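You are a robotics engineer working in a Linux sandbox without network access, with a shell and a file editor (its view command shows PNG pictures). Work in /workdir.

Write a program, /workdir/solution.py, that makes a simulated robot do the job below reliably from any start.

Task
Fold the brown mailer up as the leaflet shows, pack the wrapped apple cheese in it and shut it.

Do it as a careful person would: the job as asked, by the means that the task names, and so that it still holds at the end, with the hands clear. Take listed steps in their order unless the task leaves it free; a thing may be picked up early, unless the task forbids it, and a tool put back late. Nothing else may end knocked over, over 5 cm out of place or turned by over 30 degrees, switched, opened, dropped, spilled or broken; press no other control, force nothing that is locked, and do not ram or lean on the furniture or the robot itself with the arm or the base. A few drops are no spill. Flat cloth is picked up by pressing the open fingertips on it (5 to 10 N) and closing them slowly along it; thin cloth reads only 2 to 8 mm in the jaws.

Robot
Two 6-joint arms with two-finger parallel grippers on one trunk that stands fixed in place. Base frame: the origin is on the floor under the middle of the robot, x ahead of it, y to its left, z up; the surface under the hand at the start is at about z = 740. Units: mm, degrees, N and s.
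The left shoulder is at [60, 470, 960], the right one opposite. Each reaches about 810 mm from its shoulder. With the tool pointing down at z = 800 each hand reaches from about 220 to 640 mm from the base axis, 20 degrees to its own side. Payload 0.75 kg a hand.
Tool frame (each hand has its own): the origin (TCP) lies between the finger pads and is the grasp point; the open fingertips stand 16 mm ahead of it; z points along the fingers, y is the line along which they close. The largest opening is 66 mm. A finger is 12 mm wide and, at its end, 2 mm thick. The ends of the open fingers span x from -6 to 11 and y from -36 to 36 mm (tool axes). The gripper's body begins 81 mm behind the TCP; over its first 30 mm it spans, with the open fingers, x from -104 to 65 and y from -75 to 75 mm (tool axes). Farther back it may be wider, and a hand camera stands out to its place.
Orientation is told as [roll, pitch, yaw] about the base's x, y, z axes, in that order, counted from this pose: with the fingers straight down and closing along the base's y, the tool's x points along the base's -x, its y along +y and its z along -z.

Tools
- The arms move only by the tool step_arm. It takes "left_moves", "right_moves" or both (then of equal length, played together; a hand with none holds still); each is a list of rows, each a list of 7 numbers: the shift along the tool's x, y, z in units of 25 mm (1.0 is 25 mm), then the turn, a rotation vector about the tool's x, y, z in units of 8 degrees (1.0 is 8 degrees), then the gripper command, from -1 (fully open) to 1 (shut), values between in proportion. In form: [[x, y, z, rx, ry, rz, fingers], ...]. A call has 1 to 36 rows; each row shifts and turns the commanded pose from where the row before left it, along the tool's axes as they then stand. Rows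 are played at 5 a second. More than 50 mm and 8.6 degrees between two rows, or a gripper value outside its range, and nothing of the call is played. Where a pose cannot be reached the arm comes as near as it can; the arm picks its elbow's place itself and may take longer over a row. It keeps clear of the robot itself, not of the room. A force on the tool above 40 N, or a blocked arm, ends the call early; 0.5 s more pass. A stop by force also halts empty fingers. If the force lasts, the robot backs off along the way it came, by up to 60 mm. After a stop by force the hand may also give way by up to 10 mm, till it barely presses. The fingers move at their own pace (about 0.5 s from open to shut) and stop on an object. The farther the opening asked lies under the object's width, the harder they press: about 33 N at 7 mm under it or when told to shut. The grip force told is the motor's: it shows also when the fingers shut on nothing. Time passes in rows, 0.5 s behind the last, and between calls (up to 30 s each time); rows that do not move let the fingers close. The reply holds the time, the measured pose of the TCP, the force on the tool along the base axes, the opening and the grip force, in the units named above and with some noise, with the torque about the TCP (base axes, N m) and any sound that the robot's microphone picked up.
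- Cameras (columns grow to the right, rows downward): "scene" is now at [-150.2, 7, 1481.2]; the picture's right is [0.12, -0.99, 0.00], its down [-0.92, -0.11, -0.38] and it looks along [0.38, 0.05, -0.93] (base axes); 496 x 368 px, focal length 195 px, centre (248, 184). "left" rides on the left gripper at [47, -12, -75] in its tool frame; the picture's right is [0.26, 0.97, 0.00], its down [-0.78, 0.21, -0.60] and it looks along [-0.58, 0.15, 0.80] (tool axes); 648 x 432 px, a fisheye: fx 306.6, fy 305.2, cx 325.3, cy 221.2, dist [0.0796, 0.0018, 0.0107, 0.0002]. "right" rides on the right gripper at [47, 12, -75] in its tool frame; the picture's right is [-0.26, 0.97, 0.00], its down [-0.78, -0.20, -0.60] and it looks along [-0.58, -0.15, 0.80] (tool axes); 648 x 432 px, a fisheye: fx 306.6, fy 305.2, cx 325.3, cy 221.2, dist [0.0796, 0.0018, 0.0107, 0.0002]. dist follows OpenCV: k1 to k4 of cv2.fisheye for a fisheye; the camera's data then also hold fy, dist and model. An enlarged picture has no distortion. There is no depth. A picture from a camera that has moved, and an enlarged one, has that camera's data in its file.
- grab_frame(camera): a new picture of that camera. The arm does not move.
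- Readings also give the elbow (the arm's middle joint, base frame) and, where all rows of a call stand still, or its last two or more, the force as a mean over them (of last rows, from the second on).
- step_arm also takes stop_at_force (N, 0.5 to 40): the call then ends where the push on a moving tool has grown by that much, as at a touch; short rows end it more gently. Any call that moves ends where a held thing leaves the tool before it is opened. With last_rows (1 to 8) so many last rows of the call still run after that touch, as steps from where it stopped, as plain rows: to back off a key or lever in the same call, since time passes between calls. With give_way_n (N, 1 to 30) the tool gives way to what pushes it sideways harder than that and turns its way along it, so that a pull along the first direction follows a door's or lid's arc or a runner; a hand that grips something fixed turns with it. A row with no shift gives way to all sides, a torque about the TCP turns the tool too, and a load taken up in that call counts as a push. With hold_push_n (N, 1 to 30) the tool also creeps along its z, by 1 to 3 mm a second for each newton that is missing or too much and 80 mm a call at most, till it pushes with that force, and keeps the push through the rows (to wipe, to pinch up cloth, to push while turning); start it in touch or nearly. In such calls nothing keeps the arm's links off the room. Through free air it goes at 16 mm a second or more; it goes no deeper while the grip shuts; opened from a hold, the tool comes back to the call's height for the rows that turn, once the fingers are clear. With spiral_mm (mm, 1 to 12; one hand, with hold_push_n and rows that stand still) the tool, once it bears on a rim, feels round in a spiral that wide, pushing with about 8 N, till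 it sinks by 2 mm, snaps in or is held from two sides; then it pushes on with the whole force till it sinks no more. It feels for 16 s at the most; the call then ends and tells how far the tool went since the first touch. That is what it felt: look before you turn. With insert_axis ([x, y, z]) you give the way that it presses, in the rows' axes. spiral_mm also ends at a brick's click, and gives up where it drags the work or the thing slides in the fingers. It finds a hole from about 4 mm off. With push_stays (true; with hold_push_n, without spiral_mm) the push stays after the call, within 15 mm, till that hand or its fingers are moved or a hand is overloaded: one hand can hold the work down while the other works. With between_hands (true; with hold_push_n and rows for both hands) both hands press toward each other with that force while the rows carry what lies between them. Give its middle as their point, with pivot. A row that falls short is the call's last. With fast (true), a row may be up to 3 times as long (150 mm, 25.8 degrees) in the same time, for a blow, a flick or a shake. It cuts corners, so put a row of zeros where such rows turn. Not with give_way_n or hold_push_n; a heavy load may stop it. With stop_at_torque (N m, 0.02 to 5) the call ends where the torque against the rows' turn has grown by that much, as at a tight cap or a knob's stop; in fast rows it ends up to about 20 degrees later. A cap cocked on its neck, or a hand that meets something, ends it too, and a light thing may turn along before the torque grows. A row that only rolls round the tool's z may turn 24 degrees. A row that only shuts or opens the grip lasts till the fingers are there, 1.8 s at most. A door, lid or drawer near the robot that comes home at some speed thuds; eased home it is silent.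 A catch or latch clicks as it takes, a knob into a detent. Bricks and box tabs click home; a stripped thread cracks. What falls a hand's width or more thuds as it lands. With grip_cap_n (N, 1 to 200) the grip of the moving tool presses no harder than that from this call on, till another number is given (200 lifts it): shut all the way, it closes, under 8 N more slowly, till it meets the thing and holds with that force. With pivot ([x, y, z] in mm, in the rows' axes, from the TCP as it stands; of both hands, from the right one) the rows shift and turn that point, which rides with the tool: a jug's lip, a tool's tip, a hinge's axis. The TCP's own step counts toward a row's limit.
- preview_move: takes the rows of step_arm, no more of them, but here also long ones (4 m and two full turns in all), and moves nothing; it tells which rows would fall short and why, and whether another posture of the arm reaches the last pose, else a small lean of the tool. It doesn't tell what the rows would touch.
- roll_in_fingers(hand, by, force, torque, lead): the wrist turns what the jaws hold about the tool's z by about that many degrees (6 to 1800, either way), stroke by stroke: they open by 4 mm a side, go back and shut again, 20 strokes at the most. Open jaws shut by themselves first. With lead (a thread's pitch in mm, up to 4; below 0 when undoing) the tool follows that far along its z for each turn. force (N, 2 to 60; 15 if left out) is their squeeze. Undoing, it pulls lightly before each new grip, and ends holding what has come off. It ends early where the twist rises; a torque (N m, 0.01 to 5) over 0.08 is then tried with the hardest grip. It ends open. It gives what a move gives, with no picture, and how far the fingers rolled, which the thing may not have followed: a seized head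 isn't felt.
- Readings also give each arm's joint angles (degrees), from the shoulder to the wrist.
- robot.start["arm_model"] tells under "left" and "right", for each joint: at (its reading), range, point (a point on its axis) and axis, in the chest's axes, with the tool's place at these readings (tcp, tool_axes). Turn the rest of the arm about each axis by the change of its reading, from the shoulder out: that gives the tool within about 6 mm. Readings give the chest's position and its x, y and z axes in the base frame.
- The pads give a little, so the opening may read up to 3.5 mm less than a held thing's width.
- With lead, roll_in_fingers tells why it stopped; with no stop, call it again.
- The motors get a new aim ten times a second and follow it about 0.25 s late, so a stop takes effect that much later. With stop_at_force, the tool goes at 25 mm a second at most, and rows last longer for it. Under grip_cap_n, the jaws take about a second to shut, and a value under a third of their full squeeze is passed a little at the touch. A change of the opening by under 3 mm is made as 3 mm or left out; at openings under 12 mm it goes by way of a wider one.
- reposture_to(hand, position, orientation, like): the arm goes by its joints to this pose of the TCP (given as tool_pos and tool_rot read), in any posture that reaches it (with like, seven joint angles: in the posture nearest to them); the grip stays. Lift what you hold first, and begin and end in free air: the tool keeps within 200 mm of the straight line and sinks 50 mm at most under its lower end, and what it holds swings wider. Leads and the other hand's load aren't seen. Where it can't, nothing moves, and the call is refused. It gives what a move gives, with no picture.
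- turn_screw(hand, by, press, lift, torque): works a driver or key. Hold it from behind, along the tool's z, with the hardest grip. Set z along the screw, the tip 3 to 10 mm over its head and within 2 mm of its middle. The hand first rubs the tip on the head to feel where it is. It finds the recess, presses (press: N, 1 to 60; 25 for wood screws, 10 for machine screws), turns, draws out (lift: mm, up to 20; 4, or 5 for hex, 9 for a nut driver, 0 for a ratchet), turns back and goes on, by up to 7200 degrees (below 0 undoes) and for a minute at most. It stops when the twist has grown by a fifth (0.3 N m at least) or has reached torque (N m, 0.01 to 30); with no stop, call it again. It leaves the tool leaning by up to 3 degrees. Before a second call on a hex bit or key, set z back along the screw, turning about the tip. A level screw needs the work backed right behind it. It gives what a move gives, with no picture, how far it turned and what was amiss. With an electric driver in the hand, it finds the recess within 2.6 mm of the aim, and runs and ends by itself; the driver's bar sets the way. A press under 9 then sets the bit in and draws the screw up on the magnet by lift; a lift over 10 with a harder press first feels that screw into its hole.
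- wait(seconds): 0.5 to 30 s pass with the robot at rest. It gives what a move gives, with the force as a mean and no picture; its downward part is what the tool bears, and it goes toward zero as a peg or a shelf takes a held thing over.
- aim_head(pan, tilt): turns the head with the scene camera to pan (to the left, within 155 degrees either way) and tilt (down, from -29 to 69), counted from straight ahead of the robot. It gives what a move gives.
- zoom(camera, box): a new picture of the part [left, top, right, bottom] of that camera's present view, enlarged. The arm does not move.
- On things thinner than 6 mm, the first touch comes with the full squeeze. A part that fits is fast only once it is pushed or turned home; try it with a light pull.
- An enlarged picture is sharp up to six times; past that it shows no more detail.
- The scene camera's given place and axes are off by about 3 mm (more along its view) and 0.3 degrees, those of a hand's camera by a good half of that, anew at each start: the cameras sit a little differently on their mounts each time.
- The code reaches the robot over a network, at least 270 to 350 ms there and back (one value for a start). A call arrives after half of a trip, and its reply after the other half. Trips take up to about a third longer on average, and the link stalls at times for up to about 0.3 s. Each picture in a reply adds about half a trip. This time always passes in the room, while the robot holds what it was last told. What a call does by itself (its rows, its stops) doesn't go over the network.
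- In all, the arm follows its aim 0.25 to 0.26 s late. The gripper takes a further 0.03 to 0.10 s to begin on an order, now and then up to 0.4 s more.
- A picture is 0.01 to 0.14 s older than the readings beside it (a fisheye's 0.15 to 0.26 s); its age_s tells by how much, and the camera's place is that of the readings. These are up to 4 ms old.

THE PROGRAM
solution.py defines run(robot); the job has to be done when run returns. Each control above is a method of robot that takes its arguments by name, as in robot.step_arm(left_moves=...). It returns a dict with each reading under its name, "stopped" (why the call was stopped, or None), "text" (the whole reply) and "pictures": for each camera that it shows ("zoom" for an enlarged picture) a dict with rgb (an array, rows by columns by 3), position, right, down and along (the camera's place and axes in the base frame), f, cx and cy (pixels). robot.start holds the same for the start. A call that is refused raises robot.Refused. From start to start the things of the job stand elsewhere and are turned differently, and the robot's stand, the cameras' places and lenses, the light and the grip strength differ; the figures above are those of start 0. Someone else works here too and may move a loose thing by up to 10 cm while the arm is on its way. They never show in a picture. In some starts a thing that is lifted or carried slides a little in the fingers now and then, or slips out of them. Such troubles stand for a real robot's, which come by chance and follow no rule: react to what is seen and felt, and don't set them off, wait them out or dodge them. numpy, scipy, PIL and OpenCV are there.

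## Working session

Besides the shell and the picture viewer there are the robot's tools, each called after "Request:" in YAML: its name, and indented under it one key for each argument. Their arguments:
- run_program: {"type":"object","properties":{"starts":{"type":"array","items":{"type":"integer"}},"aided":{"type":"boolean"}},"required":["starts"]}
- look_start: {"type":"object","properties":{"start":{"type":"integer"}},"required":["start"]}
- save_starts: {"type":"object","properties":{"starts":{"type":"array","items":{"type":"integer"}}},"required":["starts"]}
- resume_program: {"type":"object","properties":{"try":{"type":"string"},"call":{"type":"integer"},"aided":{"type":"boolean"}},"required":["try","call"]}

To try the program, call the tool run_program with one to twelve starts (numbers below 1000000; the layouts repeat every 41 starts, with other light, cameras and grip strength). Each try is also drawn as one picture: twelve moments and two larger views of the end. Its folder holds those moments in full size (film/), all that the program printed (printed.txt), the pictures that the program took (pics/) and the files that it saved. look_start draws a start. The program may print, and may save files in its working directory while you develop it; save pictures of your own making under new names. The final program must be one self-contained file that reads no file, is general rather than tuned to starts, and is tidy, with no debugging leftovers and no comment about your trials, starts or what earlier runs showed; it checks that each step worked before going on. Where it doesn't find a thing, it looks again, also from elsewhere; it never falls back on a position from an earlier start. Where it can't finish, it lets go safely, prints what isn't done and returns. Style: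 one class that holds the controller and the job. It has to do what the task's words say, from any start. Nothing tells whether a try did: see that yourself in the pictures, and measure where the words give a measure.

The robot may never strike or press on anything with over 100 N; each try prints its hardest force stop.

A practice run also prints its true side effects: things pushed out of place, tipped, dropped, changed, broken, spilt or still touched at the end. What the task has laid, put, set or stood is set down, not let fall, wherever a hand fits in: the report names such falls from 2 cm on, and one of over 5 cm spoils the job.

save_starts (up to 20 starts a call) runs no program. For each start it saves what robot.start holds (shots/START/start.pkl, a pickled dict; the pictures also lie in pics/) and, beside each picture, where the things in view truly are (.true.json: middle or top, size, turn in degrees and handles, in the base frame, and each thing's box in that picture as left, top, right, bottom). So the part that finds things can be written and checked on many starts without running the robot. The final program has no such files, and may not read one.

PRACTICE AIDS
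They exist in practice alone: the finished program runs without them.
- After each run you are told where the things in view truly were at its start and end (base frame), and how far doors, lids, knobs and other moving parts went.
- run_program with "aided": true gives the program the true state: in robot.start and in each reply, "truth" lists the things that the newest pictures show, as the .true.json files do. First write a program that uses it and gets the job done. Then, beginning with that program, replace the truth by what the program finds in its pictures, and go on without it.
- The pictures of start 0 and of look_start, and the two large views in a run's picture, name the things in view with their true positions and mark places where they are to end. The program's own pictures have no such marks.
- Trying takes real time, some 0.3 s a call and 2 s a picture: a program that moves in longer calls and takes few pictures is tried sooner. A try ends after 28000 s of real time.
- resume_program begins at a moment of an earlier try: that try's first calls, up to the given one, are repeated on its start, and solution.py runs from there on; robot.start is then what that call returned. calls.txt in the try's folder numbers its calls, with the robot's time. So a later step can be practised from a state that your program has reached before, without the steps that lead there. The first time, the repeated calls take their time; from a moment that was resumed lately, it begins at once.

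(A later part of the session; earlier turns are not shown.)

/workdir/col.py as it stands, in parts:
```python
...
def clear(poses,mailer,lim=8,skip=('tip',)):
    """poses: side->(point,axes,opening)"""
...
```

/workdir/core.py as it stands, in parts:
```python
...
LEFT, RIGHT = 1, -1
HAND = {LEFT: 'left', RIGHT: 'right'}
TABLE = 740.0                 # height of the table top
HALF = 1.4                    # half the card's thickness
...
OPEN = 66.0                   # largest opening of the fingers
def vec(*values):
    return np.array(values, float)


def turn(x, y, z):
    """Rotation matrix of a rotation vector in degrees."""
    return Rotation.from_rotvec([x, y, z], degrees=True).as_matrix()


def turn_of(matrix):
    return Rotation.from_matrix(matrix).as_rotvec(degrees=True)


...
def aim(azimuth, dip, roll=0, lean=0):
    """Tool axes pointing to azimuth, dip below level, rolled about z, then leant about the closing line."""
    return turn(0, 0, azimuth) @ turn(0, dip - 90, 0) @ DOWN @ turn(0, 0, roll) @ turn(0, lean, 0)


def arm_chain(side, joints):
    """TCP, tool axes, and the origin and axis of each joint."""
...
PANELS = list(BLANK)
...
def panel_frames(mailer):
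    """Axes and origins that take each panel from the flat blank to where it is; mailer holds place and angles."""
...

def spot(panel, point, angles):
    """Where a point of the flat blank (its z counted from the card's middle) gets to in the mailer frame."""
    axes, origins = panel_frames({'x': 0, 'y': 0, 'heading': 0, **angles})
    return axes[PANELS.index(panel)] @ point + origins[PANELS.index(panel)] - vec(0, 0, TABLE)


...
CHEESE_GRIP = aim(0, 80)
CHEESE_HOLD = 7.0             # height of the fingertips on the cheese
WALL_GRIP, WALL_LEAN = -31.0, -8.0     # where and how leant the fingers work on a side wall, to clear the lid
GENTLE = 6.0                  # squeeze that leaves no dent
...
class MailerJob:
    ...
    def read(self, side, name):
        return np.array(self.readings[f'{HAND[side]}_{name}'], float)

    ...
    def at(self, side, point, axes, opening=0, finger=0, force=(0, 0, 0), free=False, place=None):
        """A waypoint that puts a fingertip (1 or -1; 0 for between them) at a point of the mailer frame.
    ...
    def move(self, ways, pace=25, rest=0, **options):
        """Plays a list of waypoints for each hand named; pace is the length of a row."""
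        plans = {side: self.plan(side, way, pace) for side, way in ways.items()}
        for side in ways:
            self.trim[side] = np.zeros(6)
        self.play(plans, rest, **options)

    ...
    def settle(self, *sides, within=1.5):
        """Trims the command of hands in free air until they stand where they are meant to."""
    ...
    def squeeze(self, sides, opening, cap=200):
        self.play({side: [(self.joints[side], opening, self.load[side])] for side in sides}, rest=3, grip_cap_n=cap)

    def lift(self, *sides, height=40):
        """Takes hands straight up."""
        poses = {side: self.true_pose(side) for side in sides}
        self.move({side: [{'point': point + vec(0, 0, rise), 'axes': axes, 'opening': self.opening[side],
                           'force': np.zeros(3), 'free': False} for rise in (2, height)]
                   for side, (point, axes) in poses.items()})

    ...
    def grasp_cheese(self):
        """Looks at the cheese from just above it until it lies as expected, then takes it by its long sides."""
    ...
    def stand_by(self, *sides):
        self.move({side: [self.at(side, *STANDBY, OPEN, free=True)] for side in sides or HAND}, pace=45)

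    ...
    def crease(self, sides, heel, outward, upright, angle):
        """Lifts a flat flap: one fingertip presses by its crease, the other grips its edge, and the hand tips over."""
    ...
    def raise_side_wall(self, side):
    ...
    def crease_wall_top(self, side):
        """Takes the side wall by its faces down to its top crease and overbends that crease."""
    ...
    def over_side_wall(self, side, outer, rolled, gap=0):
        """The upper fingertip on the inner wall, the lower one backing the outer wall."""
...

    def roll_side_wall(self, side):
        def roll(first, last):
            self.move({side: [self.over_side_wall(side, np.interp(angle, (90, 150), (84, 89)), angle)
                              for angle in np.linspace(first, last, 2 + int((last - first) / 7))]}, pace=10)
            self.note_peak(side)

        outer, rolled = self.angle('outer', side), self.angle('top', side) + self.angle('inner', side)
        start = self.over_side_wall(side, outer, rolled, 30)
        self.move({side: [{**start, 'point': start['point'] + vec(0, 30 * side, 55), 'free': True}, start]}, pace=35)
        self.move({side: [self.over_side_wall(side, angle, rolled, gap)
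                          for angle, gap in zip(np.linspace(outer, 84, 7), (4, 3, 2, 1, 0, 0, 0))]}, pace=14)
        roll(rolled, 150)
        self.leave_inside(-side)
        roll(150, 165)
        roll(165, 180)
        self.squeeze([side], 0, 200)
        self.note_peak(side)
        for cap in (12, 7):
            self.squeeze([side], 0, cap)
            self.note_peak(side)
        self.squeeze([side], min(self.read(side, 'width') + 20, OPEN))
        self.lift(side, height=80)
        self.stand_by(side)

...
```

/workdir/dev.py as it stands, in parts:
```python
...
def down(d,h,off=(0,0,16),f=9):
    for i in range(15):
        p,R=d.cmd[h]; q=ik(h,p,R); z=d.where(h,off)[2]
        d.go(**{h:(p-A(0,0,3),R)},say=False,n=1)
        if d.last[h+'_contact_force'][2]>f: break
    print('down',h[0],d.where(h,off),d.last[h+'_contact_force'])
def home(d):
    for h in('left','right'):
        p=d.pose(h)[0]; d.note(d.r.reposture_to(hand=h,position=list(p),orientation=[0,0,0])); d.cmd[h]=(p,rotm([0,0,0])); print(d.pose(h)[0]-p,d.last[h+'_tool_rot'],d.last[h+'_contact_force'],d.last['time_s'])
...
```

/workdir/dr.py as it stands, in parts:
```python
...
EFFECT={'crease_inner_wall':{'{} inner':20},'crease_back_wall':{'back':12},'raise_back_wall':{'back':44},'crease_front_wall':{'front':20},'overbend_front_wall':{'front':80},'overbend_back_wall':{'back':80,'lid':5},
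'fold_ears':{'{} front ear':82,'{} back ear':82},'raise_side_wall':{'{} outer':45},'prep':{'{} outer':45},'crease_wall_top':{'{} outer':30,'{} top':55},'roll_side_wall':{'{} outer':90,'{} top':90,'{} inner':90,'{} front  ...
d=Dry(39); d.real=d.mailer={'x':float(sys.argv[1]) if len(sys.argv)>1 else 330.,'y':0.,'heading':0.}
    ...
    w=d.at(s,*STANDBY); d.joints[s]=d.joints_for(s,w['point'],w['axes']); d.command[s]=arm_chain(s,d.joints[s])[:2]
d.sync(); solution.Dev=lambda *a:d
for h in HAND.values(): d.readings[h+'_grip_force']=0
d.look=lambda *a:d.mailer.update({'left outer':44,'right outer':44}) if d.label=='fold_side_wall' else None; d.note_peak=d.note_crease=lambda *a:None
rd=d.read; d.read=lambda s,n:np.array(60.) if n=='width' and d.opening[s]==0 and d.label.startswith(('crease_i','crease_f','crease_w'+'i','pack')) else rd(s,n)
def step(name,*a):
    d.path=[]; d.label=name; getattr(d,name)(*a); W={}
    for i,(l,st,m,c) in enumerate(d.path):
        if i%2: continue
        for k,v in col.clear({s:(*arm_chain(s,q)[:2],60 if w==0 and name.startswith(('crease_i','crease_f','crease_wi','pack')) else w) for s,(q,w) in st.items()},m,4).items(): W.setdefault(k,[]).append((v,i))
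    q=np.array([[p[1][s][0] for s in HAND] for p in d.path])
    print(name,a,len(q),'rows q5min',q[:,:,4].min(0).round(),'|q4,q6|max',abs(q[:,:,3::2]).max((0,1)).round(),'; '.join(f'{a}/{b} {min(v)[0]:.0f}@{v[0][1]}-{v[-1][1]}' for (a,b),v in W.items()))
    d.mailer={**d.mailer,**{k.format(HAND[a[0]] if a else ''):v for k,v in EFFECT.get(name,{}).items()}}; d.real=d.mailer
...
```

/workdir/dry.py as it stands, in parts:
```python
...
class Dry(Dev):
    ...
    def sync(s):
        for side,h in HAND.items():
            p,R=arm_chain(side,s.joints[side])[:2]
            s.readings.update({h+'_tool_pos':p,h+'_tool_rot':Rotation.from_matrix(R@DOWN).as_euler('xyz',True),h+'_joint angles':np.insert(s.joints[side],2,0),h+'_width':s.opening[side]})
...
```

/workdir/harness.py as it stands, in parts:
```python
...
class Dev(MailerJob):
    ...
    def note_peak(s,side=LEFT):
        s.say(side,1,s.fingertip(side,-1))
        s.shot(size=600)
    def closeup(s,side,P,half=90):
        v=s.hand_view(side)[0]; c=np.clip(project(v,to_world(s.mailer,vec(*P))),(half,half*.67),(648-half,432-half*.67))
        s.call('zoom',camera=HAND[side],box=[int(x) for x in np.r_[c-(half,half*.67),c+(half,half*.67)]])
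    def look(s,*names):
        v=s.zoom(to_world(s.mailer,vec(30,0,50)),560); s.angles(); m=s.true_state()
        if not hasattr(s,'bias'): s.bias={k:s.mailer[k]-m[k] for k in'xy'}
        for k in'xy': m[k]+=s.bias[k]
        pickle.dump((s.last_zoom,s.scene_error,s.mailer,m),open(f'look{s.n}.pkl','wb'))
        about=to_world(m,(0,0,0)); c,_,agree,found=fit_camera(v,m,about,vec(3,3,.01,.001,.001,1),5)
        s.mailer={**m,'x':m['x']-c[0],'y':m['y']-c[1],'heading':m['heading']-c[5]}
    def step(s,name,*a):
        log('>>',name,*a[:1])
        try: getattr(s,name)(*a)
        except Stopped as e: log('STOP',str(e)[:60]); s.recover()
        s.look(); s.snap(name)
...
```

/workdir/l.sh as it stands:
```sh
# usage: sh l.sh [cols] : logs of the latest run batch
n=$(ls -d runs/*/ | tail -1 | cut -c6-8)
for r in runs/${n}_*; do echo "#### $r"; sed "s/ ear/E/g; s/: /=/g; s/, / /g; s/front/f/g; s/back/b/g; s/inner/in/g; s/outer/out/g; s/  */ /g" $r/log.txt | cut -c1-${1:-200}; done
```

Request:
resume_program:
  try: "048_start39"
  call: 335
  aided: true

```text
start 39: the program ran to its end; ended at 701 s after 20 calls; force stops 0; side effects: none; picture: runs/049_start39/film.png
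truly, at the start (base frame, mm): brown mailer middle [320.0, 117.0, 741.0], turned -89.0 degrees; wrapped apple cheese middle [266.0, -230.0, 756.0], turned -92.0 degrees; brown mailer inside top [324.0, 117.0, 743.0], turned -89.0 degrees; brown mailer left outer wall middle [316.0, 247.0, 741.0], turned to 0.0 degrees (shut 90.0, open 0.0); brown mailer right inner wall middle [325.0, -82.0, 741.0], turned to 0.0 degrees (shut 90.0, open 0.0); brown mailer back wall middle [413.0, 120.0, 741.0], turned to -0.0 degrees (shut 90.0, open 0.0); brown mailer right wall top middle [324.0, -47.0, 741.0], turned to 0.0 degrees (shut 90.0, open 0.0); brown mailer front wall middle [227.0, 115.0, 741.0], turned to 0.0 degrees (shut 90.0, open 0.0); brown mailer right front ear middle [231.0, -7.0, 741.0], turned to -0.0 degrees (shut 90.0, open 0.0); brown mailer right outer wall middle [323.0, -13.0, 741.0], turned to 0.0 degrees (shut 90.0, open 0.0); brown mailer left back ear middle [408.0, 242.0, 741.0], turned to 0.0 degrees (shut 90.0, open 0.0); brown mailer left wall top middle [315.0, 282.0, 741.0], turned to 0.0 degrees (shut 90.0, open 0.0); brown mailer left front ear middle [225.0, 237.0, 741.0], turned to -0.0 degrees (shut 90.0, open 0.0); brown mailer left inner wall middle [314.0, 316.0, 741.0], turned to 0.0 degrees (shut 90.0, open 0.0); brown mailer right back ear middle [414.0, -3.0, 741.0], turned to 0.0 degrees (shut 90.0, open 0.0); brown mailer lid middle [504.0, 122.0, 741.0], turned to 0.0 degrees (shut 90.0, open 0.0)
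truly, at the end (base frame, mm): brown mailer middle [367.0, -20.0, 741.0], turned -76.0 degrees; wrapped apple cheese middle [590.0, -333.0, 756.0], turned -90.0 degrees; brown mailer inside top [370.0, -19.0, 743.0], turned -76.0 degrees; brown mailer left lid wing middle [407.0, 104.0, 865.0], turned to 0.1 degrees (shut 90.0, open 0.0); brown mailer left inner wall middle [318.0, 172.0, 752.0], turned to 18.1 degrees (shut 90.0, open 0.0); brown mailer left wall top middle [326.0, 140.0, 742.0], turned to 0.0 degrees (shut 90.0, open 0.0); brown mailer left back ear middle [378.0, 81.0, 774.0], turned to 89.1 degrees (shut 90.0, open 0.0); brown mailer right wall top middle [400.0, -152.0, 794.0], turned to 53.1 degrees (shut 90.0, open 0.0); brown mailer left outer wall middle [334.0, 106.0, 742.0], turned to 0.2 degrees (shut 90.0, open 0.0); brown mailer left front ear middle [306.0, 66.0, 774.0], turned to 83.4 degrees (shut 90.0, open 0.0); brown mailer right inner wall middle [393.0, -122.0, 805.0], turned to 61.8 degrees (shut 90.0, open 0.0); brown mailer right outer wall middle [396.0, -134.0, 766.0], turned to 51.3 degrees (shut 90.0, open 0.0); brown mailer right lid wing middle [462.0, -110.0, 865.0], turned to -0.0 degrees (shut 90.0, open 0.0); brown mailer right front ear middle [355.0, -124.0, 774.0], turned to 84.1 degrees (shut 90.0, open 0.0); brown mailer right back ear middle [426.0, -105.0, 774.0], turned to 86.4 degrees (shut 90.0, open 0.0); brown mailer lid middle [434.0, -3.0, 864.0], turned to 0.0 degrees (shut 90.0, open 0.0)
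truly, parts that move: brown mailer left outer wall turns from 90 (shut) to 0 (open) degrees: 0 at the start, 0 to 0.4 on the way, 0.2 at the end; brown mailer right inner wall turns from 90 (shut) to 0 (open) degrees: 0 at the start, 0 to 110.4 on the way, 61.8 at the end; brown mailer back wall turns from 90 (shut) to 0 (open) degrees: -0 at the start, -0 to 84.9 on the way, 84.6 at the end; brown mailer right wall top turns from 90 (shut) to 0 (open) degrees: 0 at the start, 0 to 92.8 on the way, 53.1 at the end; brown mailer front wall turns from 90 (shut) to 0 (open) degrees: 0 at the start, 0 to 86.5 on the way, 84.6 at the end; brown mailer right front ear turns from 90 (shut) to 0 (open) degrees: -0 at the start, -0 to 89.6 on the way, 84.1 at the end; brown mailer right outer wall turns from 90 (shut) to 0 (open) degrees: 0 at the start, 0 to 90 on the way, 51.3 at the end; brown mailer left back ear turns from 90 (shut) to 0 (open) degrees: 0 at the start, 0 to 89.5 on the way, 89.1 at the end
```

```bash
cd /workdir; sh l.sh 200
```

```text
#### runs/049_start39
resumed at call 335 676.9 676.9
>> close_side_wall -1
340 r tip [-30.5 112.4 8.1] err [ 0.4 -0.2 -1. ] F [ 4.4 4.8 -3.3] w 40.3 [-30.6 72.1 8. ]
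 ang 341 {Rin=101 b=85 Rtop=72 f=86 RfE=90 Rout=89 LbE=89 LfE=84 Lin=18 RbE=90} [386.0 11.0 741.0] 1.0 0
342 r tip [-30.2 95.3 8.9] err [ 0.7 0.8 -0.1] F [4. 5.5 0.5] w 8.2 [-30.2 87.1 9. ]
 ang 343 {Rin=110 b=85 Rtop=70 f=86 RfE=90 Rout=90 LbE=89 LfE=84 Lin=18 RbE=90} [386.0 14.0 742.0] 1.0 0
346 r tip [-30.2 95.4 8.5] err [ 0.7 0.8 -0.5] F [4.8 7.7 0. ] w 8.6 [-30.3 86.8 8.6]
 ang 347 {Rin=110 b=85 Rtop=70 f=86 RfE=90 Rout=90 LbE=89 LfE=84 Lin=18 RbE=90} [386.0 15.0 742.0] 1.0 0
348 r tip [-29.7 95.9 9.4] err [1.1 0.5 0.4] F [4.2 3.7 0.2] w 8.9 [-29.7 87. 9.5]
 ang 349 {Rin=110 b=85 Rtop=70 f=86 RfE=90 Rout=90 LbE=89 LfE=84 Lin=18 RbE=90} [386.0 14.0 742.0] 1.0 0
350 r tip [-30.5 107. 10.1] err [0.4 1.9 1.3] F [ 3.4 5.2 -4.3] w 34.0 [-30.5 73. 10.4]
 ang 351 {Rin=89 b=85 Rtop=68 f=86 RfE=89 Rout=88 LbE=89 LfE=84 Lin=18 RbE=89} [385.0 4.0 742.0] 3.0 0
 ang 354 {Rin=62 b=85 Rtop=53 f=85 RfE=84 Rout=51 LbE=89 LfE=83 Lin=18 RbE=86} [367.0 -20.0 741.0] 14.0 0
== close_side_wall=call 355 t 701.1 362.2 -23.0 14.0
```

```bash
cd /workdir
cat > solution.py <<'E'
import sys; sys.path.insert(0,'/workdir')
from harness import *
def close_side_wall(self, side):
    def astride(height, opening=34, press=0):
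        return self.at(side, (WALL_GRIP, 92, height), aim(-90, 90, -90, WALL_LEAN), opening, force=(0,0,-press))
    self.move({side: [{**astride(110, 44), 'free': True}, astride(75, 44)]}, pace=35)
    self.settle(side)
    self.move({side: [astride(11, 40)]}, pace=15)
    self.settle(side)
    self.squeeze([side], 0, 200)
    self.note_peak(side)
    self.squeeze([side], 0, 10)
    for press in (10,18,26):
        self.move({side: [astride(9, 0, press)]}, rest=3)
        self.note_peak(side)
    self.closeup(side,(-30,90,5),100)
    self.move({side: [astride(7, 0, 0)]})
    self.squeeze([side], 20)
    self.note_peak(side)
    self.lift(side, height=90)
    self.stand_by(side)
Dev.close_side_wall=close_side_wall
@guard
def run(robot):
    d=Dev(robot,'048_start39')
    if robot is None: d.closeup=lambda *a:0
    d.step('close_side_wall',RIGHT)
E
```

```text
(no output)
```

Request:
resume_program:
  try: "048_start39"
  call: 335
  aided: true

```text
start 39: the program ran to its end; ended at 708 s after 24 calls; force stops 0; side effects: none; picture: runs/050_start39/film.png
truly, at the start (base frame, mm): brown mailer middle [320.0, 117.0, 741.0], turned -89.0 degrees; wrapped apple cheese middle [266.0, -230.0, 756.0], turned -92.0 degrees; brown mailer inside top [324.0, 117.0, 743.0], turned -89.0 degrees; brown mailer left outer wall middle [316.0, 247.0, 741.0], turned to 0.0 degrees (shut 90.0, open 0.0); brown mailer right inner wall middle [325.0, -82.0, 741.0], turned to 0.0 degrees (shut 90.0, open 0.0); brown mailer back wall middle [413.0, 120.0, 741.0], turned to -0.0 degrees (shut 90.0, open 0.0); brown mailer right wall top middle [324.0, -47.0, 741.0], turned to 0.0 degrees (shut 90.0, open 0.0); brown mailer front wall middle [227.0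, 115.0, 741.0], turned to 0.0 degrees (shut 90.0, open 0.0); brown mailer right front ear middle [231.0, -7.0, 741.0], turned to -0.0 degrees (shut 90.0, open 0.0); brown mailer right outer wall middle [323.0, -13.0, 741.0], turned to 0.0 degrees (shut 90.0, open 0.0); brown mailer left back ear middle [408.0, 242.0, 741.0], turned to 0.0 degrees (shut 90.0, open 0.0); brown mailer left wall top middle [315.0, 282.0, 741.0], turned to 0.0 degrees (shut 90.0, open 0.0); brown mailer left front ear middle [225.0, 237.0, 741.0], turned to -0.0 degrees (shut 90.0, open 0.0); brown mailer left inner wall middle [314.0, 316.0, 741.0], turned to 0.0 degrees (shut 90.0, open 0.0); brown mailer right back ear middle [414.0, -3.0, 741.0], turned to 0.0 degrees (shut 90.0, open 0.0); brown mailer lid middle [504.0, 122.0, 741.0], turned to 0.0 degrees (shut 90.0, open 0.0)
truly, at the end (base frame, mm): brown mailer middle [382.0, 12.0, 741.0], turned -89.0 degrees; wrapped apple cheese middle [590.0, -333.0, 756.0], turned -90.0 degrees; brown mailer inside top [386.0, 13.0, 743.0], turned -89.0 degrees; brown mailer left lid wing middle [448.0, 124.0, 865.0], turned to 0.1 degrees (shut 90.0, open 0.0); brown mailer left inner wall middle [379.0, 210.0, 751.0], turned to 18.1 degrees (shut 90.0, open 0.0); brown mailer left front ear middle [345.0, 110.0, 773.0], turned to 83.6 degrees (shut 90.0, open 0.0); brown mailer left wall top middle [379.0, 177.0, 742.0], turned to 0.0 degrees (shut 90.0, open 0.0); brown mailer left back ear middle [416.0, 108.0, 773.0], turned to 89.3 degrees (shut 90.0, open 0.0); brown mailer left outer wall middle [380.0, 142.0, 742.0], turned to 0.0 degrees (shut 90.0, open 0.0); brown mailer right lid wing middle [452.0, -97.0, 865.0], turned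 to -0.1 degrees (shut 90.0, open 0.0); brown mailer lid middle [450.0, 14.0, 864.0], turned to -1.5 degrees (shut 90.0, open 0.0); brown mailer right wall top middle [384.0, -83.0, 805.0], turned to 80.6 degrees (shut 90.0, open 0.0); brown mailer front wall middle [319.0, 11.0, 773.0], turned to 87.6 degrees (shut 90.0, open 0.0); brown mailer right outer wall middle [384.0, -86.0, 773.0], turned to 89.6 degrees (shut 90.0, open 0.0); brown mailer back wall middle [445.0, 14.0, 773.0], turned to 87.9 degrees (shut 90.0, open 0.0); brown mailer tuck flap middle [455.0, 14.0, 952.0], turned to 0.6 degrees (shut 90.0, open 0.0)
truly, parts that move: brown mailer left outer wall turns from 90 (shut) to 0 (open) degrees: 0 at the start, 0 to 0 on the way, 0 at the end; brown mailer right inner wall turns from 90 (shut) to 0 (open) degrees: 0 at the start, 0 to 110.5 on the way, 98.7 at the end; brown mailer back wall turns from 90 (shut) to 0 (open) degrees: -0 at the start, -0 to 87.9 on the way, 87.9 at the end; brown mailer right wall top turns from 90 (shut) to 0 (open) degrees: 0 at the start, 0 to 80.6 on the way, 80.6 at the end; brown mailer front wall turns from 90 (shut) to 0 (open) degrees: 0 at the start, 0 to 87.6 on the way, 87.6 at the end; brown mailer right front ear turns from 90 (shut) to 0 (open) degrees: -0 at the start, -0 to 89.6 on the way, 89.5 at the end; brown mailer right outer wall turns from 90 (shut) to 0 (open) degrees: 0 at the start, 0 to 90 on the way, 89.6 at the end; brown mailer left back ear turns from 90 (shut) to 0 (open) degrees: 0 at the start, 0 to 89.4 on the way, 89.3 at the end
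```

```bash
cd /workdir; sh l.sh 200
```

```text
#### runs/050_start39
resumed at call 335 676.9 676.9
>> close_side_wall -1
342 r tip [-32. 97.5 10.9] err [-1. -1.4 -0.1] F [1. 2.6 0.4] w 8.2 [-32. 89.3 10.9]
 ang 343 {Rin=110 b=85 Rtop=70 f=86 RfE=90 Rout=90 LbE=89 LfE=84 Lin=18 RbE=90} [386.0 13.0 742.0] 1.0 0
 ! 345 ['heard=click click']
345 r tip [-31.8 97.9 8.4] err [-0.8 -1.4 -0.6] F [-2.8 -1.9 17.4] w 8.9 [-31.8 89. 8.4]
 ang 346 {Rin=100 b=88 Rtop=80 f=86 RfE=90 Rout=90 LbE=89 LfE=84 Lin=18 RbE=90} [386.0 13.0 742.0] 1.0 0
347 r tip [-31.3 97.6 7.9] err [-0.2 -1.3 -1.1] F [-1.1 -2.4 23.7] w 8.9 [-31.2 88.7 7.9]
 ang 348 {Rin=100 b=88 Rtop=80 f=86 RfE=90 Rout=90 LbE=89 LfE=84 Lin=18 RbE=90} [386.0 13.0 742.0] 1.0 0
349 r tip [-31.7 98.2 7.4] err [-0.6 -1.8 -1.5] F [ 0. 0.2 30.2] w 8.9 [-31.7 89.3 7.5]
 ang 350 {Rin=100 b=88 Rtop=80 f=86 RfE=90 Rout=90 LbE=89 LfE=84 Lin=18 RbE=90} [386.0 13.0 742.0] 1.0 0
354 r tip [-32.2 104.1 3.7] err [-1. -2.3 -3.3] F [-1.6 -5. 4.8] w 19.5 [-32.1 84.6 3.6]
 ang 355 {Rin=99 b=88 Rtop=81 f=87 RfE=90 Rout=90 LbE=89 LfE=84 Lin=18 RbE=90} [383.0 13.0 741.0] 1.0 0
 ang 358 {Rin=99 b=88 Rtop=81 f=88 RfE=90 Rout=90 LbE=89 LfE=84 Lin=18 RbE=90} [382.0 12.0 741.0] 1.0 0
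== close_side_wall=call 359 t 707.8 378.1 9.1 0.9
```

```bash
cd /workdir
python3 - <<'E'
s=open('core.py').read()
a=s.index("    def roll_side_wall(self, side):")
s=s[:a]+'''    def astride(self, side, height, opening, press=0):
        return self.at(side, (WALL_GRIP, 93, height), aim(-90, 90, -90, WALL_LEAN), opening, force=(0, 0, -press))

    def roll_side_wall(self, side):
        def roll(first, last):
            self.move({side: [self.over_side_wall(side, np.interp(angle, (90, 150), (84, 89)), angle)
                              for angle in np.linspace(first, last, 2 + int((last - first) / 7))]}, pace=10)
            self.note_peak(side)

        outer, rolled = self.angle('outer', side), self.angle('top', side) + self.angle('inner', side)
        start = self.over_side_wall(side, outer, rolled, 30)
        self.move({side: [{**start, 'point': start['point'] + vec(0, 30 * side, 55), 'free': True}, start]}, pace=35)
        self.move({side: [self.over_side_wall(side, angle, rolled, gap)
                          for angle, gap in zip(np.linspace(outer, 84, 7), (4, 3, 2, 1, 0, 0, 0))]}, pace=14)
        roll(rolled, 130)
        self.leave_inside(-side)
        roll(130, 172)

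    def latch_side_wall(self, side):
        """Squeezes the wall shut low down, then rubs its inner half down so that the tabs go into their slots."""
        self.move({side: [self.astride(side, 22, 32), self.astride(side, 12, 32)]}, pace=8)
        self.settle(side)
        self.squeeze([side], 0, 200)
        self.note_peak(side)
        self.squeeze([side], 0, 10)
        self.move({side: [self.astride(side, 9, 0, 17)]}, rest=3)
        self.move({side: [self.astride(side, 12, 0)]})
        self.squeeze([side], 24)
        self.note_peak(side)
        self.lift(side, height=90)

    def leave_inside(self, side):
        self.lift(side, height=3)
        self.move({side: [self.at(side, point, aim(-90, 77, 90)) for point in ((-17, 50, 85), (-17, 170, 110))]}, pace=35)

    def fold_side_wall(self, side):
        self.hold_inside(-side)
        self.raise_side_wall(side)
        self.crease_wall_top(side)
        self.look()
        self.roll_side_wall(side)
        self.latch_side_wall(side)
        self.stand_by()

    def hold_inside(self, side):
        axes = aim(-90, 77, 90)
        self.move({side: [self.at(side, (-14, 120, 120), axes, free=True), self.at(side, (-17, 32, 85), axes)]}, pace=40)
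        self.press({side: (-17, 32)}, axes, 18)
'''
open('core.py','w').write(s)
s=open('dr.py').read()
s=s.replace("d.look=lambda *a:d.mailer.update({'left outer':44,'right outer':44}) if d.label=='fold_side_wall' else None;","d.look=lambda *a:d.mailer.update({f'{HAND[d.arg[0]]} outer':30,f'{HAND[d.arg[0]]} top':56}) if d.label=='fold_side_wall' else None;")
s=s.replace("d.path=[]; d.label=name;","d.path=[]; d.label=name; d.arg=a;")
s=s.replace("'fold_wing':","'fold_side_wall':{'{} outer':90,'{} top':81,'{} inner':99,'{} front ear':90,'{} back ear':90,'front':88,'back':88},'fold_wing':")
open('dr.py','w').write(s)
E
cat > solution.py <<'E'
import sys; sys.path.insert(0,'/workdir')
from harness import *
@guard
def run(robot):
    d=Dev(robot,'045_start39')
    d.step('fold_side_wall',RIGHT)
    d.step('fold_side_wall',LEFT)
E
python3 dr.py 385 "{'front':86,'back':83,'right inner':18,'left inner':18,'right front ear':84,'right back ear':90,'left front ear':84,'left back ear':90}"
```

```text
fold_side_wall (-1,) 271 rows q5min [44. 19.] |q4,q6|max [114. 150.] r.fin+1/right inner -1@50-238; r.fin+1/right front ear -1@136-238; r.fin+1/right back ear 2@136-136; r.fin-1/right inner -1@184-186; r.fin+1/right top -1@188-190; r.fin-1/front 1@226-238; r.rail/right inner -1@226-238; r.fin-1/right front ear 1@228-236; r.fin+1/front 1@228-236
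fold_side_wall (1,) 271 rows q5min [19. 44.] |q4,q6|max [114. 150.] l.fin+1/left inner -1@50-238; l.fin+1/left front ear -1@136-238; l.fin+1/left back ear 4@136-136; l.fin-1/left inner -1@184-186; l.fin+1/left top -1@188-190; l.fin-1/front -1@222-238; l.rail/left inner -1@226-238; l.fin+1/front -1@228-236; l.fin-1/left front ear 1@228-236
```

Request:
resume_program:
  try: "045_start39"
  call: 285
  aided: true

```text
start 39: the program ran to its end; ended at 786 s after 96 calls; force stops 0; side effects: none; picture: runs/051_start39/film.png
truly, at the start (base frame, mm): brown mailer middle [320.0, 117.0, 741.0], turned -89.0 degrees; wrapped apple cheese middle [266.0, -230.0, 756.0], turned -92.0 degrees; brown mailer inside top [324.0, 117.0, 743.0], turned -89.0 degrees; brown mailer left outer wall middle [316.0, 247.0, 741.0], turned to 0.0 degrees (shut 90.0, open 0.0); brown mailer right inner wall middle [325.0, -82.0, 741.0], turned to 0.0 degrees (shut 90.0, open 0.0); brown mailer back wall middle [413.0, 120.0, 741.0], turned to -0.0 degrees (shut 90.0, open 0.0); brown mailer right wall top middle [324.0, -47.0, 741.0], turned to 0.0 degrees (shut 90.0, open 0.0); brown mailer front wall middle [227.0, 115.0, 741.0], turned to 0.0 degrees (shut 90.0, open 0.0); brown mailer right front ear middle [231.0, -7.0, 741.0], turned to -0.0 degrees (shut 90.0, open 0.0); brown mailer right outer wall middle [323.0, -13.0, 741.0], turned to 0.0 degrees (shut 90.0, open 0.0); brown mailer left back ear middle [408.0, 242.0, 741.0], turned to 0.0 degrees (shut 90.0, open 0.0); brown mailer left wall top middle [315.0, 282.0, 741.0], turned to 0.0 degrees (shut 90.0, open 0.0); brown mailer left front ear middle [225.0, 237.0, 741.0], turned to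 -0.0 degrees (shut 90.0, open 0.0); brown mailer left inner wall middle [314.0, 316.0, 741.0], turned to 0.0 degrees (shut 90.0, open 0.0); brown mailer right back ear middle [414.0, -3.0, 741.0], turned to 0.0 degrees (shut 90.0, open 0.0); brown mailer lid middle [504.0, 122.0, 741.0], turned to 0.0 degrees (shut 90.0, open 0.0)
truly, at the end (base frame, mm): brown mailer middle [382.0, 12.0, 741.0], turned -89.0 degrees; wrapped apple cheese middle [590.0, -333.0, 756.0], turned -90.0 degrees; brown mailer inside top [386.0, 12.0, 743.0], turned -89.0 degrees; brown mailer left lid wing middle [445.0, 124.0, 865.0], turned to 0.1 degrees (shut 90.0, open 0.0); brown mailer right lid wing middle [450.0, -97.0, 865.0], turned to 0.0 degrees (shut 90.0, open 0.0); brown mailer left wall top middle [380.0, 107.0, 805.0], turned to 79.7 degrees (shut 90.0, open 0.0); brown mailer right wall top middle [385.0, -83.0, 805.0], turned to 80.8 degrees (shut 90.0, open 0.0); brown mailer left outer wall middle [380.0, 110.0, 773.0], turned to 89.6 degrees (shut 90.0, open 0.0); brown mailer left inner wall middle [380.0, 103.0, 775.0], turned to 99.6 degrees (shut 90.0, open 0.0); brown mailer left front ear middle [345.0, 106.0, 773.0], turned to 89.5 degrees (shut 90.0, open 0.0); brown mailer left back ear middle [415.0, 108.0, 772.0], turned to 89.5 degrees (shut 90.0, open 0.0); brown mailer right outer wall middle [385.0, -87.0, 773.0], turned to 89.6 degrees (shut 90.0, open 0.0); brown mailer right inner wall middle [384.0, -79.0, 775.0], turned to 98.4 degrees (shut 90.0, open 0.0); brown mailer right back ear middle [419.0, -82.0, 772.0], turned to 89.5 degrees (shut 90.0, open 0.0); brown mailer right front ear middle [349.0, -84.0, 773.0], turned to 89.5 degrees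 (shut 90.0, open 0.0); brown mailer lid middle [448.0, 14.0, 864.0], turned to -0.2 degrees (shut 90.0, open 0.0)
truly, parts that move: brown mailer left outer wall turns from 90 (shut) to 0 (open) degrees: 0 at the start, 0 to 89.8 on the way, 89.6 at the end; brown mailer right inner wall turns from 90 (shut) to 0 (open) degrees: 0 at the start, 0 to 110.3 on the way, 98.4 at the end; brown mailer back wall turns from 90 (shut) to 0 (open) degrees: -0 at the start, -0 to 88.3 on the way, 88.3 at the end; brown mailer right wall top turns from 90 (shut) to 0 (open) degrees: 0 at the start, 0 to 106.1 on the way, 80.8 at the end; brown mailer front wall turns from 90 (shut) to 0 (open) degrees: 0 at the start, 0 to 88.3 on the way, 87.5 at the end; brown mailer right front ear turns from 90 (shut) to 0 (open) degrees: -0 at the start, -0 to 89.6 on the way, 89.5 at the end; brown mailer right outer wall turns from 90 (shut) to 0 (open) degrees: 0 at the start, 0 to 90 on the way, 89.6 at the end; brown mailer left back ear turns from 90 (shut) to 0 (open) degrees: 0 at the start, 0 to 89.6 on the way, 89.5 at the end
```

```bash
cd /workdir; sh l.sh 170 | grep -v "^ ang.*zzz"
```

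```text
#### runs/051_start39
resumed at call 285 579.3 579.3
>> fold_side_wall -1
297 r tip [-10.1 75.3 111.1] err [-0.4 2.9 0.5] F [-5.1 -4.8 2.6] w 65.7 [-10.8 36.7 164.2]
 ang 298 {Rin=35 b=83 Rtop=8 f=86 RfE=89 Rout=84 LbE=90 LfE=84 Lin=18 RbE=90} [387.0 10.0 741.0] 1.0 0
306 r tip [-16.3 138.2 45.3] err [-0.2 1.5 -0.6] F [-6.2 -5.7 5.8] w 4.0 [-16.3 142.1 44.3]
 ang 307 {Rin=17 b=83 Rtop=21 f=86 RfE=84 Rout=46 LbE=90 LfE=84 Lin=18 RbE=90} [387.0 10.0 741.0] 1.0 0
308 r tip [-15.4 156.8 10.4] err [ 0.5 2.5 -1.2] F [-2.8 -4.7 4.8] w 2.6 [-15.4 159. 11.8]
 ang 309 {Rin=13 b=83 Rtop=106 f=86 RfE=89 Rout=7 LbE=90 LfE=84 Lin=18 RbE=90} [387.0 10.0 741.0] 1.0 0
 ang 313 {Rin=16 b=83 Rtop=60 f=86 RfE=84 Rout=30 LbE=90 LfE=84 Lin=18 RbE=90} [387.0 10.0 741.0] 1.0 0
316 r tip [-29.3 100.7 28.8] err [1.5 1.6 1.4] F [-3.9 -6.3 3.4] w 48.8 [-29.6 53.4 40.9]
 ang 317 {Rin=38 b=84 Rtop=88 f=86 RfE=89 Rout=88 LbE=90 LfE=84 Lin=18 RbE=89} [387.0 10.0 741.0] 1.0 0
320 r tip [-29.4 96.4 26.4] err [1.4 4.8 6.5] F [3.3 7. 1. ] w 19.8 [-29.4 76.6 25.7]
 ang 321 {Rin=78 b=85 Rtop=88 f=86 RfE=89 Rout=89 LbE=89 LfE=84 Lin=18 RbE=89} [386.0 14.0 741.0] 1.0 0
326 r tip [-32.9 98.2 13.3] err [-1.9 -1.1 1.3] F [ 4.9 5.4 -3.4] w 8.2 [-33. 90. 13.3]
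 ang 327 {Rin=110 b=85 Rtop=70 f=86 RfE=90 Rout=90 LbE=89 LfE=84 Lin=18 RbE=90} [384.0 11.0 742.0] 2.0 0
 ! 329 ['heard=click click']
331 r tip [-33.1 107.8 10.4] err [-2. -2.8 -1.7] F [ 4.5 7.3 -4.5] w 23.8 [-33.1 84. 10.2]
 ang 332 {Rin=98 b=88 Rtop=81 f=88 RfE=90 Rout=90 LbE=89 LfE=84 Lin=18 RbE=90} [382.0 8.0 741.0] 1.0 0
 ang 335 {Rin=98 b=88 Rtop=81 f=88 RfE=90 Rout=90 LbE=89 LfE=84 Lin=18 RbE=90} [382.0 8.0 741.0] 1.0 0
== fold_side_wall=call 336 t 685.5 377.8 4.8 1.1
>> fold_side_wall 1
347 l tip [-10.9 75.2 111.1] err [-1.1 -2.3 -0. ] F [-4.4 5.1 0.8] w 64.0 [-11.4 37.6 162.9]
 ang 348 {Lout=86 Rin=98 b=88 Rtop=81 f=88 RfE=90 Rout=90 LbE=89 Ltop=8 LfE=89 Lin=33 RbE=90} [383.0 9.0 741.0] 1.0 0
354 l tip [-14.9 135. 45.7] err [ 1.1 -4.1 -0.3] F [-0.9 3.2 3.8] w 5.6 [-14.8 140.4 44.4]
 ang 355 {Lout=50 Rin=98 b=88 Rtop=81 f=88 RfE=90 Rout=90 LbE=89 Ltop=14 LfE=85 Lin=21 RbE=90} [383.0 10.0 741.0] 1.0 0
356 l tip [-14.7 159.3 11. ] err [ 1.2 -0.1 -0.7] F [-2. 6. 5.7] w 2.6 [-14.7 161.5 12.4]
 ang 357 {Lout=6 Rin=98 b=88 Rtop=81 f=88 RfE=90 Rout=90 LbE=89 Ltop=103 LfE=93 Lin=18 RbE=90} [383.0 10.0 741.0] 1.0 0
 ang 361 {Lout=30 Rin=98 b=88 Rtop=81 f=88 RfE=90 Rout=90 LbE=89 Ltop=58 LfE=84 Lin=18 RbE=90} [383.0 10.0 741.0] 1.0 0
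364 l tip [-28.2 100.1 28.9] err [ 2.7 -1.3 1.1] F [-3.9 6.2 3.5] w 46.9 [-28.2 54.6 40.3]
 ang 365 {Lout=88 Rin=98 b=88 Rtop=81 f=88 RfE=90 Rout=90 LbE=89 Ltop=92 LfE=89 Lin=36 RbE=90} [383.0 10.0 741.0] 1.0 0
368 l tip [-30.9 97.2 24.5] err [-0. -5.1 4.6] F [ 1.7 -4.7 -0.7] w 21.8 [-31. 75.4 23.6]
 ang 369 {Lout=89 Rin=98 b=88 Rtop=81 f=88 RfE=90 Rout=90 LbE=90 Ltop=91 LfE=90 Lin=72 RbE=90} [382.0 8.0 741.0] 1.0 0
371 l tip [-30.3 98.6 11.8] err [ 0.6 1.4 -0.3] F [-0.7 0.7 6.3] w 8.2 [-30.3 90.4 11.7]
 ang 372 {Lout=90 Rin=98 b=88 Rtop=81 f=88 RfE=90 Rout=90 LbE=90 Ltop=75 LfE=90 Lin=106 RbE=90} [382.0 11.0 742.0] 1.0 1
376 l tip [-29.9 107.7 12.2] err [1.2 2.7 0.1] F [ 3.7 -5.6 -4. ] w 23.8 [-29.5 83.9 12. ]
 ang 377 {Lout=90 Rin=98 b=88 Rtop=81 f=88 RfE=90 Rout=90 LbE=90 Ltop=79 LfE=90 Lin=100 RbE=90} [382.0 12.0 741.0] 1.0 0
 ang 380 {Lout=90 Rin=98 b=88 Rtop=81 f=88 RfE=90 Rout=90 LbE=90 Ltop=80 LfE=90 Lin=100 RbE=90} [382.0 12.0 741.0] 1.0 0
== fold_side_wall=call 381 t 785.8 377.9 8.8 1.3
```

```bash
cd /workdir && python3 - <<'E'
s=open('core.py').read()
s=s.replace('''def spot(panel, point, angles):
    """Where a point of the flat blank (its z counted from the card's middle) gets to in the mailer frame."""
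    axes, origins = panel_frames({'x': 0, 'y': 0, 'heading': 0, **angles})
    return axes[PANELS.index(panel)] @ point + origins[PANELS.index(panel)] - vec(0, 0, TABLE)
''','''def panel_frame(panel, angles):
    """Axes and origin that take one panel from the flat blank to its place in the mailer frame."""
    axes, origins = panel_frames({**angles, 'x': 0, 'y': 0, 'heading': 0})
    return axes[PANELS.index(panel)], origins[PANELS.index(panel)] - vec(0, 0, TABLE)


def spot(panel, point, angles):
    """Where a point of the flat blank (its z counted from the card's middle) gets to in the mailer frame."""
    axes, origin = panel_frame(panel, angles)
    return axes @ point + origin
''')
s=s.replace("CHEESE_HOLD = 7.0 ","CHEESE_HOLD = 10.0")
s+='''
    # ------------------------------------------------------------ packing and shutting

    def pack_cheese(self):
        """Carries the cheese low to the box, lifts it over the side wall and sets it down inside."""
        self.grasp_cheese()
        level = aim(-90, 80)
        tilted = turn(0, -9, 0) @ level

        def holding(x, y, height, axes):
            return self.at(RIGHT, (x, y, CHEESE_HOLD + height), axes, force=(0, 0, 2.5))

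        self.move({RIGHT: [self.at(RIGHT, (0, 0, CHEESE_HOLD + 14), CHEESE_GRIP, force=(0, 0, 2.5), place=self.cheese),
                           holding(-14, 215, 14, level)]}, pace=20, carrying=True)
        self.move({RIGHT: [holding(-14, 200, 88, tilted), holding(-14, 0, 88, tilted), holding(-1, 0, 60, tilted),
                           holding(0, 0, 20, tilted)]}, pace=20, carrying=True)
        self.note_peak(RIGHT)
        self.move({RIGHT: [self.at(RIGHT, (0, 0, CHEESE_HOLD + 3), tilted)]}, pace=5, rest=2)
        self.note_peak(RIGHT)
        self.squeeze([RIGHT], 63, GENTLE)
        self.move({RIGHT: [self.at(RIGHT, point, tilted, 63) for point in ((-4, 0, 45), (-16, 0, 100), (-16, 190, 125))]})
        self.squeeze([RIGHT], OPEN)
        self.stand_by(RIGHT)

    def by_faces(self, side, panel, point, angles, axes, opening=0, back=0):
        """A waypoint with a panel between the fingers; the fingertips' point and the axes are those in the flat blank."""
        frame, origin = panel_frame(panel, angles)
        return self.at(side, frame @ (vec(*point, 0) - back * axes[:, 2]) + origin, frame @ axes, opening)

    def fold_wings(self):
        """Takes a wing in each hand, turns both in and leads them into the box, which half shuts the lid."""
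        def both(lid, wing, opening=0, back=0):
            return {side: [self.by_faces(side, 'left wing', (205, 121), {'back': self.angle('back'), 'lid': one, 'left wing': other},
                                         aim(-170, 0, -90), opening, back) for one, other in np.broadcast(lid, wing)]
                    for side in HAND}

        lid = self.angle('lid')
        self.move({side: [{**way[0], 'free': True}] for side, way in both(lid, 0, 40, 75).items()}, pace=35)
        self.move(both(lid, 0, 40, 36))
        self.settle(*HAND)
        self.move(both(lid, 0, 40), pace=14)
        self.squeeze(HAND, 0)
        self.note_peak(LEFT)
        self.move(both(lid, np.linspace(0, 90, 10)), pace=12)
        self.note_peak(LEFT)
        self.move(both(np.linspace(lid, 48, 10), 90), pace=10)
        self.note_peak(LEFT)
        self.squeeze(HAND, 16)
        self.move(both(48, 86, 16, 100))
        self.move({side: [self.at(side, (-90, 190, 170), aim(0, 60), 16)] for side in HAND}, pace=35)
        self.stand_by()

    def crease_tuck(self):
        """Takes the tuck flap by its faces, from the side, and bends it down."""
        def grip(tuck, opening=0, back=0):
            angles = {'back': self.angle('back'), 'lid': self.angle('lid'), 'tuck': tuck}
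            return self.by_faces(LEFT, 'tuck', (272, 62), angles, aim(-90, 0, 90), opening, back)

        first = self.angle('tuck')
        self.move({LEFT: [{**grip(first, 36, 110), 'free': True}, grip(first, 36, 40)]}, pace=35)
        self.settle(LEFT)
        self.move({LEFT: [grip(first, 36)]}, pace=14)
        self.squeeze([LEFT], 0)
        self.note_peak(LEFT)
        self.move({LEFT: [grip(angle) for angle in np.linspace(first, 80, 9)]}, pace=12, rest=8)
        self.note_peak(LEFT)
        self.move({LEFT: [grip(angle) for angle in np.linspace(80, 42, 5)]}, pace=12)
        self.squeeze([LEFT], 16)
        self.move({LEFT: [grip(42, 16, 90)]})

    def over_lid(self, lid, tuck, gap=0, press=0):
        """One fingertip on the lid and the other on the tuck flap, astride their crease."""
        angles = {'back': self.angle('back'), 'lid': lid, 'tuck': tuck}
        upper = spot('lid', (226, 48, -HALF - 4 - gap), angles)
        lower = spot('tuck', (274, 48, -HALF - 5 - gap), angles)
        closing = (lower - upper) / np.linalg.norm(lower - upper)
        along = vec(0, -0.9, 0) + 0.44 * np.cross(closing, (0, 1, 0)) * -1
        along /= np.linalg.norm(along)
        return self.at(LEFT, (upper + lower) / 2, vec(np.cross(closing, along), closing, along).T,
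                       min(np.linalg.norm(lower - upper), OPEN), force=(0, 0, -press))

    def shut_lid(self):
        """Bends the tuck flap in behind the front wall and presses the lid home."""
        lid, tuck = self.angle('lid'), self.angle('tuck')
        start = self.over_lid(lid, tuck, 14)
        self.move({LEFT: [{**start, 'point': start['point'] - 60 * start['axes'][:, 2], 'free': True}, start]}, pace=35)
        self.settle(LEFT)
        self.move({LEFT: [self.over_lid(one, other) for one, other in np.linspace((lid, tuck), (56, 112), 9)]}, pace=8)
        self.note_peak(LEFT)
        self.move({LEFT: [self.over_lid(angle, 112, press=3) for angle in np.linspace(56, 71, 4)]}, pace=8)
        self.note_peak(LEFT)
        self.move({LEFT: [self.over_lid(one, other, press=5) for one, other in np.linspace((71, 90), (74, 0), 5)]}, pace=10)
        self.move({LEFT: [self.over_lid(angle, 0, press=9) for angle in np.linspace(74, 94, 5)]}, pace=8, rest=10)
        self.note_peak(LEFT)
        self.lift(LEFT, height=60)
        self.stand_by(LEFT)
'''
open('core.py','w').write(s)
s=open('dr.py').read()
s=s.replace("'fold_wing':{'{} wing':75},'fold_tuck':{'tuck':80}","'fold_wings':{'left wing':87,'right wing':87,'lid':45},'crease_tuck':{'tuck':42}")
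s=s.replace("d.sync(); solution.Dev","d.cheese=d.realcheese=d.waiting={'x':590,'y':-330,'heading':0}; d.sync(); solution.Dev")
s=s.replace("startswith(('crease_i','crease_f','crease_wi','pack'))","startswith(('crease_i','crease_f','crease_b','pack'))")
s=s.replace("if i%2: continue","if i%2: continue\n        if name in('fold_wings','shut_lid','crease_tuck','raise_back_wall'): m={**m,**st_angles(name,st,m)}")
s=s.replace("def step(name","""REC=[]
_pf=core.panel_frame
def pf(panel,angles):
    a,o=_pf(panel,angles); LAST.clear(); LAST.update({k:float(v) for k,v in angles.items()}); return a,o
LAST={}; core.panel_frame=pf
_at=d.at
def at(side,*a,**k):
    w=_at(side,*a,**k); REC.append((side,w['point'],w['axes'],dict(LAST))); return w
d.at=at
def st_angles(name,st,m):
    p,R=arm_chain(LEFT,st[LEFT][0])[:2]
    r=min((r for r in REC if r[0]==LEFT),key=lambda r:np.linalg.norm(r[1]-p)+np.linalg.norm(turn_of(r[2].T@R)))[3]
    if 'left wing' in r: r={**r,'right wing':r['left wing']}
    return r
def step(name""").replace("d.path=[]; d.label","REC.clear(); LAST.clear(); d.path=[]; d.label")
open('dr.py','w').write(s)
E
cat > solution.py <<'E'
import sys; sys.path.insert(0,'/workdir')
from harness import *
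@guard
def run(robot):
    d=Dev(robot,'051_start39')
    for n in ('pack_cheese','fold_wings','crease_tuck','shut_lid'): d.step(n)
E
BOX="{'front':88,'back':88,**{f'{h} {k}':v for h in ('left','right') for k,v in (('outer',90),('top',81),('inner',99),('front ear',90),('back ear',90))}}"
echo "$BOX" > box.txt; python3 dr.py 385 "$BOX"
```

```text
pack_cheese () 83 rows q5min [48. 36.] |q4,q6|max [41. 66.] r.fin-1/front -1@50-54; r.rail/lid 4@52-52
fold_wings () 82 rows q5min [47. 47.] |q4,q6|max [ 78. 130.] l.fin+1/left wing -1@20-58; l.fin-1/left wing -1@20-58; r.fin-1/right wing -1@20-58; r.fin+1/right wing -1@20-58
crease_tuck () 50 rows q5min [51. 48.] |q4,q6|max [123. 105.] l.fin+1/tuck -1@18-44; l.fin-1/tuck -1@18-44; l.fin+1/left wing 0@34-38
ar(); LAST.clear(); d.path=[]; d.label=name; d.arg=a; getattr(d,name)(*a); W={}
                                                                 ~~~~~~~~~~~~~~~^^^^
  File "/workdir/core.py", line 1171, in shut_lid
    self.move({LEFT: [self.over_lid(angle, 0, press=9) for angle in np.linspace(74, 94, 5)]}, pace=8, rest=10)
    ~~~~~~~~~^^^^^^^^^^^^^^^^^^^^^^^^^^^^^^^^^^^^^^^^^^^^^^^^^^^^^^^^^^^^^^^^^^^^^^^^^^^^^^^^^^^^^^^^^^^^^^^^^
  File "/workdir/core.py", line 510, in move
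    plans = {side: self.plan(side, way, pace) for side, way in ways.items()}
                   ~~~~~~~~~^^^^^^^^^^^^^^^^^
  File "/workdir/core.py", line 483, in plan
    end = self.joints_for(side, goal['point'], goal['axes'])
  File "/workdir/core.py", line 455, in joints_for
    raise RuntimeError(f'the {HAND[side]} hand cannot reach {np.round(point)}')
RuntimeError: the left hand cannot reach [323.  62. 799.]
```

```bash
cd /workdir && python3 - <<'E'
s=open('core.py').read()
s=s.replace('''        closing = (lower - upper) / np.linalg.norm(lower - upper)
        along = vec(0, -0.9, 0) + 0.44 * np.cross(closing, (0, 1, 0)) * -1
        along /= np.linalg.norm(along)
        return self.at(LEFT, (upper + lower) / 2, vec(np.cross(closing, along), closing, along).T,
                       min(np.linalg.norm(lower - upper), OPEN), force=(0, 0, -press))
''','''        span = upper - lower
        axes = turn(0, -np.degrees(np.arctan2(span[2], span[0])), 0) @ aim(-90, 28)
        return self.at(LEFT, (upper + lower) / 2, axes, min(np.linalg.norm(span), OPEN), force=(0, 0, -press))
''')
s=s.replace("np.linspace(first, 80, 9)]}, pace=12, rest=8)","np.linspace(first, 78, 9)]}, pace=12, rest=8)").replace("np.linspace(80, 42, 5)","np.linspace(78, 42, 5)").replace("'tuck', (272, 62)","'tuck', (274, 65)")
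open('core.py','w').write(s)
E
python3 dr.py 385 "$(cat box.txt)"
```

```text
pack_cheese () 83 rows q5min [48. 36.] |q4,q6|max [41. 66.] r.fin-1/front -1@50-54; r.rail/lid 4@52-52
fold_wings () 82 rows q5min [47. 47.] |q4,q6|max [ 78. 130.] l.fin+1/left wing -1@20-58; l.fin-1/left wing -1@20-58; r.fin-1/right wing -1@20-58; r.fin+1/right wing -1@20-58
crease_tuck () 50 rows q5min [51. 48.] |q4,q6|max [122. 104.] l.fin+1/tuck -1@18-44; l.fin-1/tuck -1@18-44; l.fin+1/left wing 3@36-36
.clear(); d.path=[]; d.label=name; d.arg=a; getattr(d,name)(*a); W={}
                                                                 ~~~~~~~~~~~~~~~^^^^
  File "/workdir/core.py", line 1164, in shut_lid
    self.move({LEFT: [self.over_lid(one, other) for one, other in np.linspace((lid, tuck), (56, 112), 9)]}, pace=8)
    ~~~~~~~~~^^^^^^^^^^^^^^^^^^^^^^^^^^^^^^^^^^^^^^^^^^^^^^^^^^^^^^^^^^^^^^^^^^^^^^^^^^^^^^^^^^^^^^^^^^^^^^^^^^^^^^
  File "/workdir/core.py", line 510, in move
    plans = {side: self.plan(side, way, pace) for side, way in ways.items()}
                   ~~~~~~~~~^^^^^^^^^^^^^^^^^
  File "/workdir/core.py", line 483, in plan
    end = self.joints_for(side, goal['point'], goal['axes'])
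  File "/workdir/core.py", line 455, in joints_for
    raise RuntimeError(f'the {HAND[side]} hand cannot reach {np.round(point)}')
RuntimeError: the left hand cannot reach [350.  62. 868.]
```

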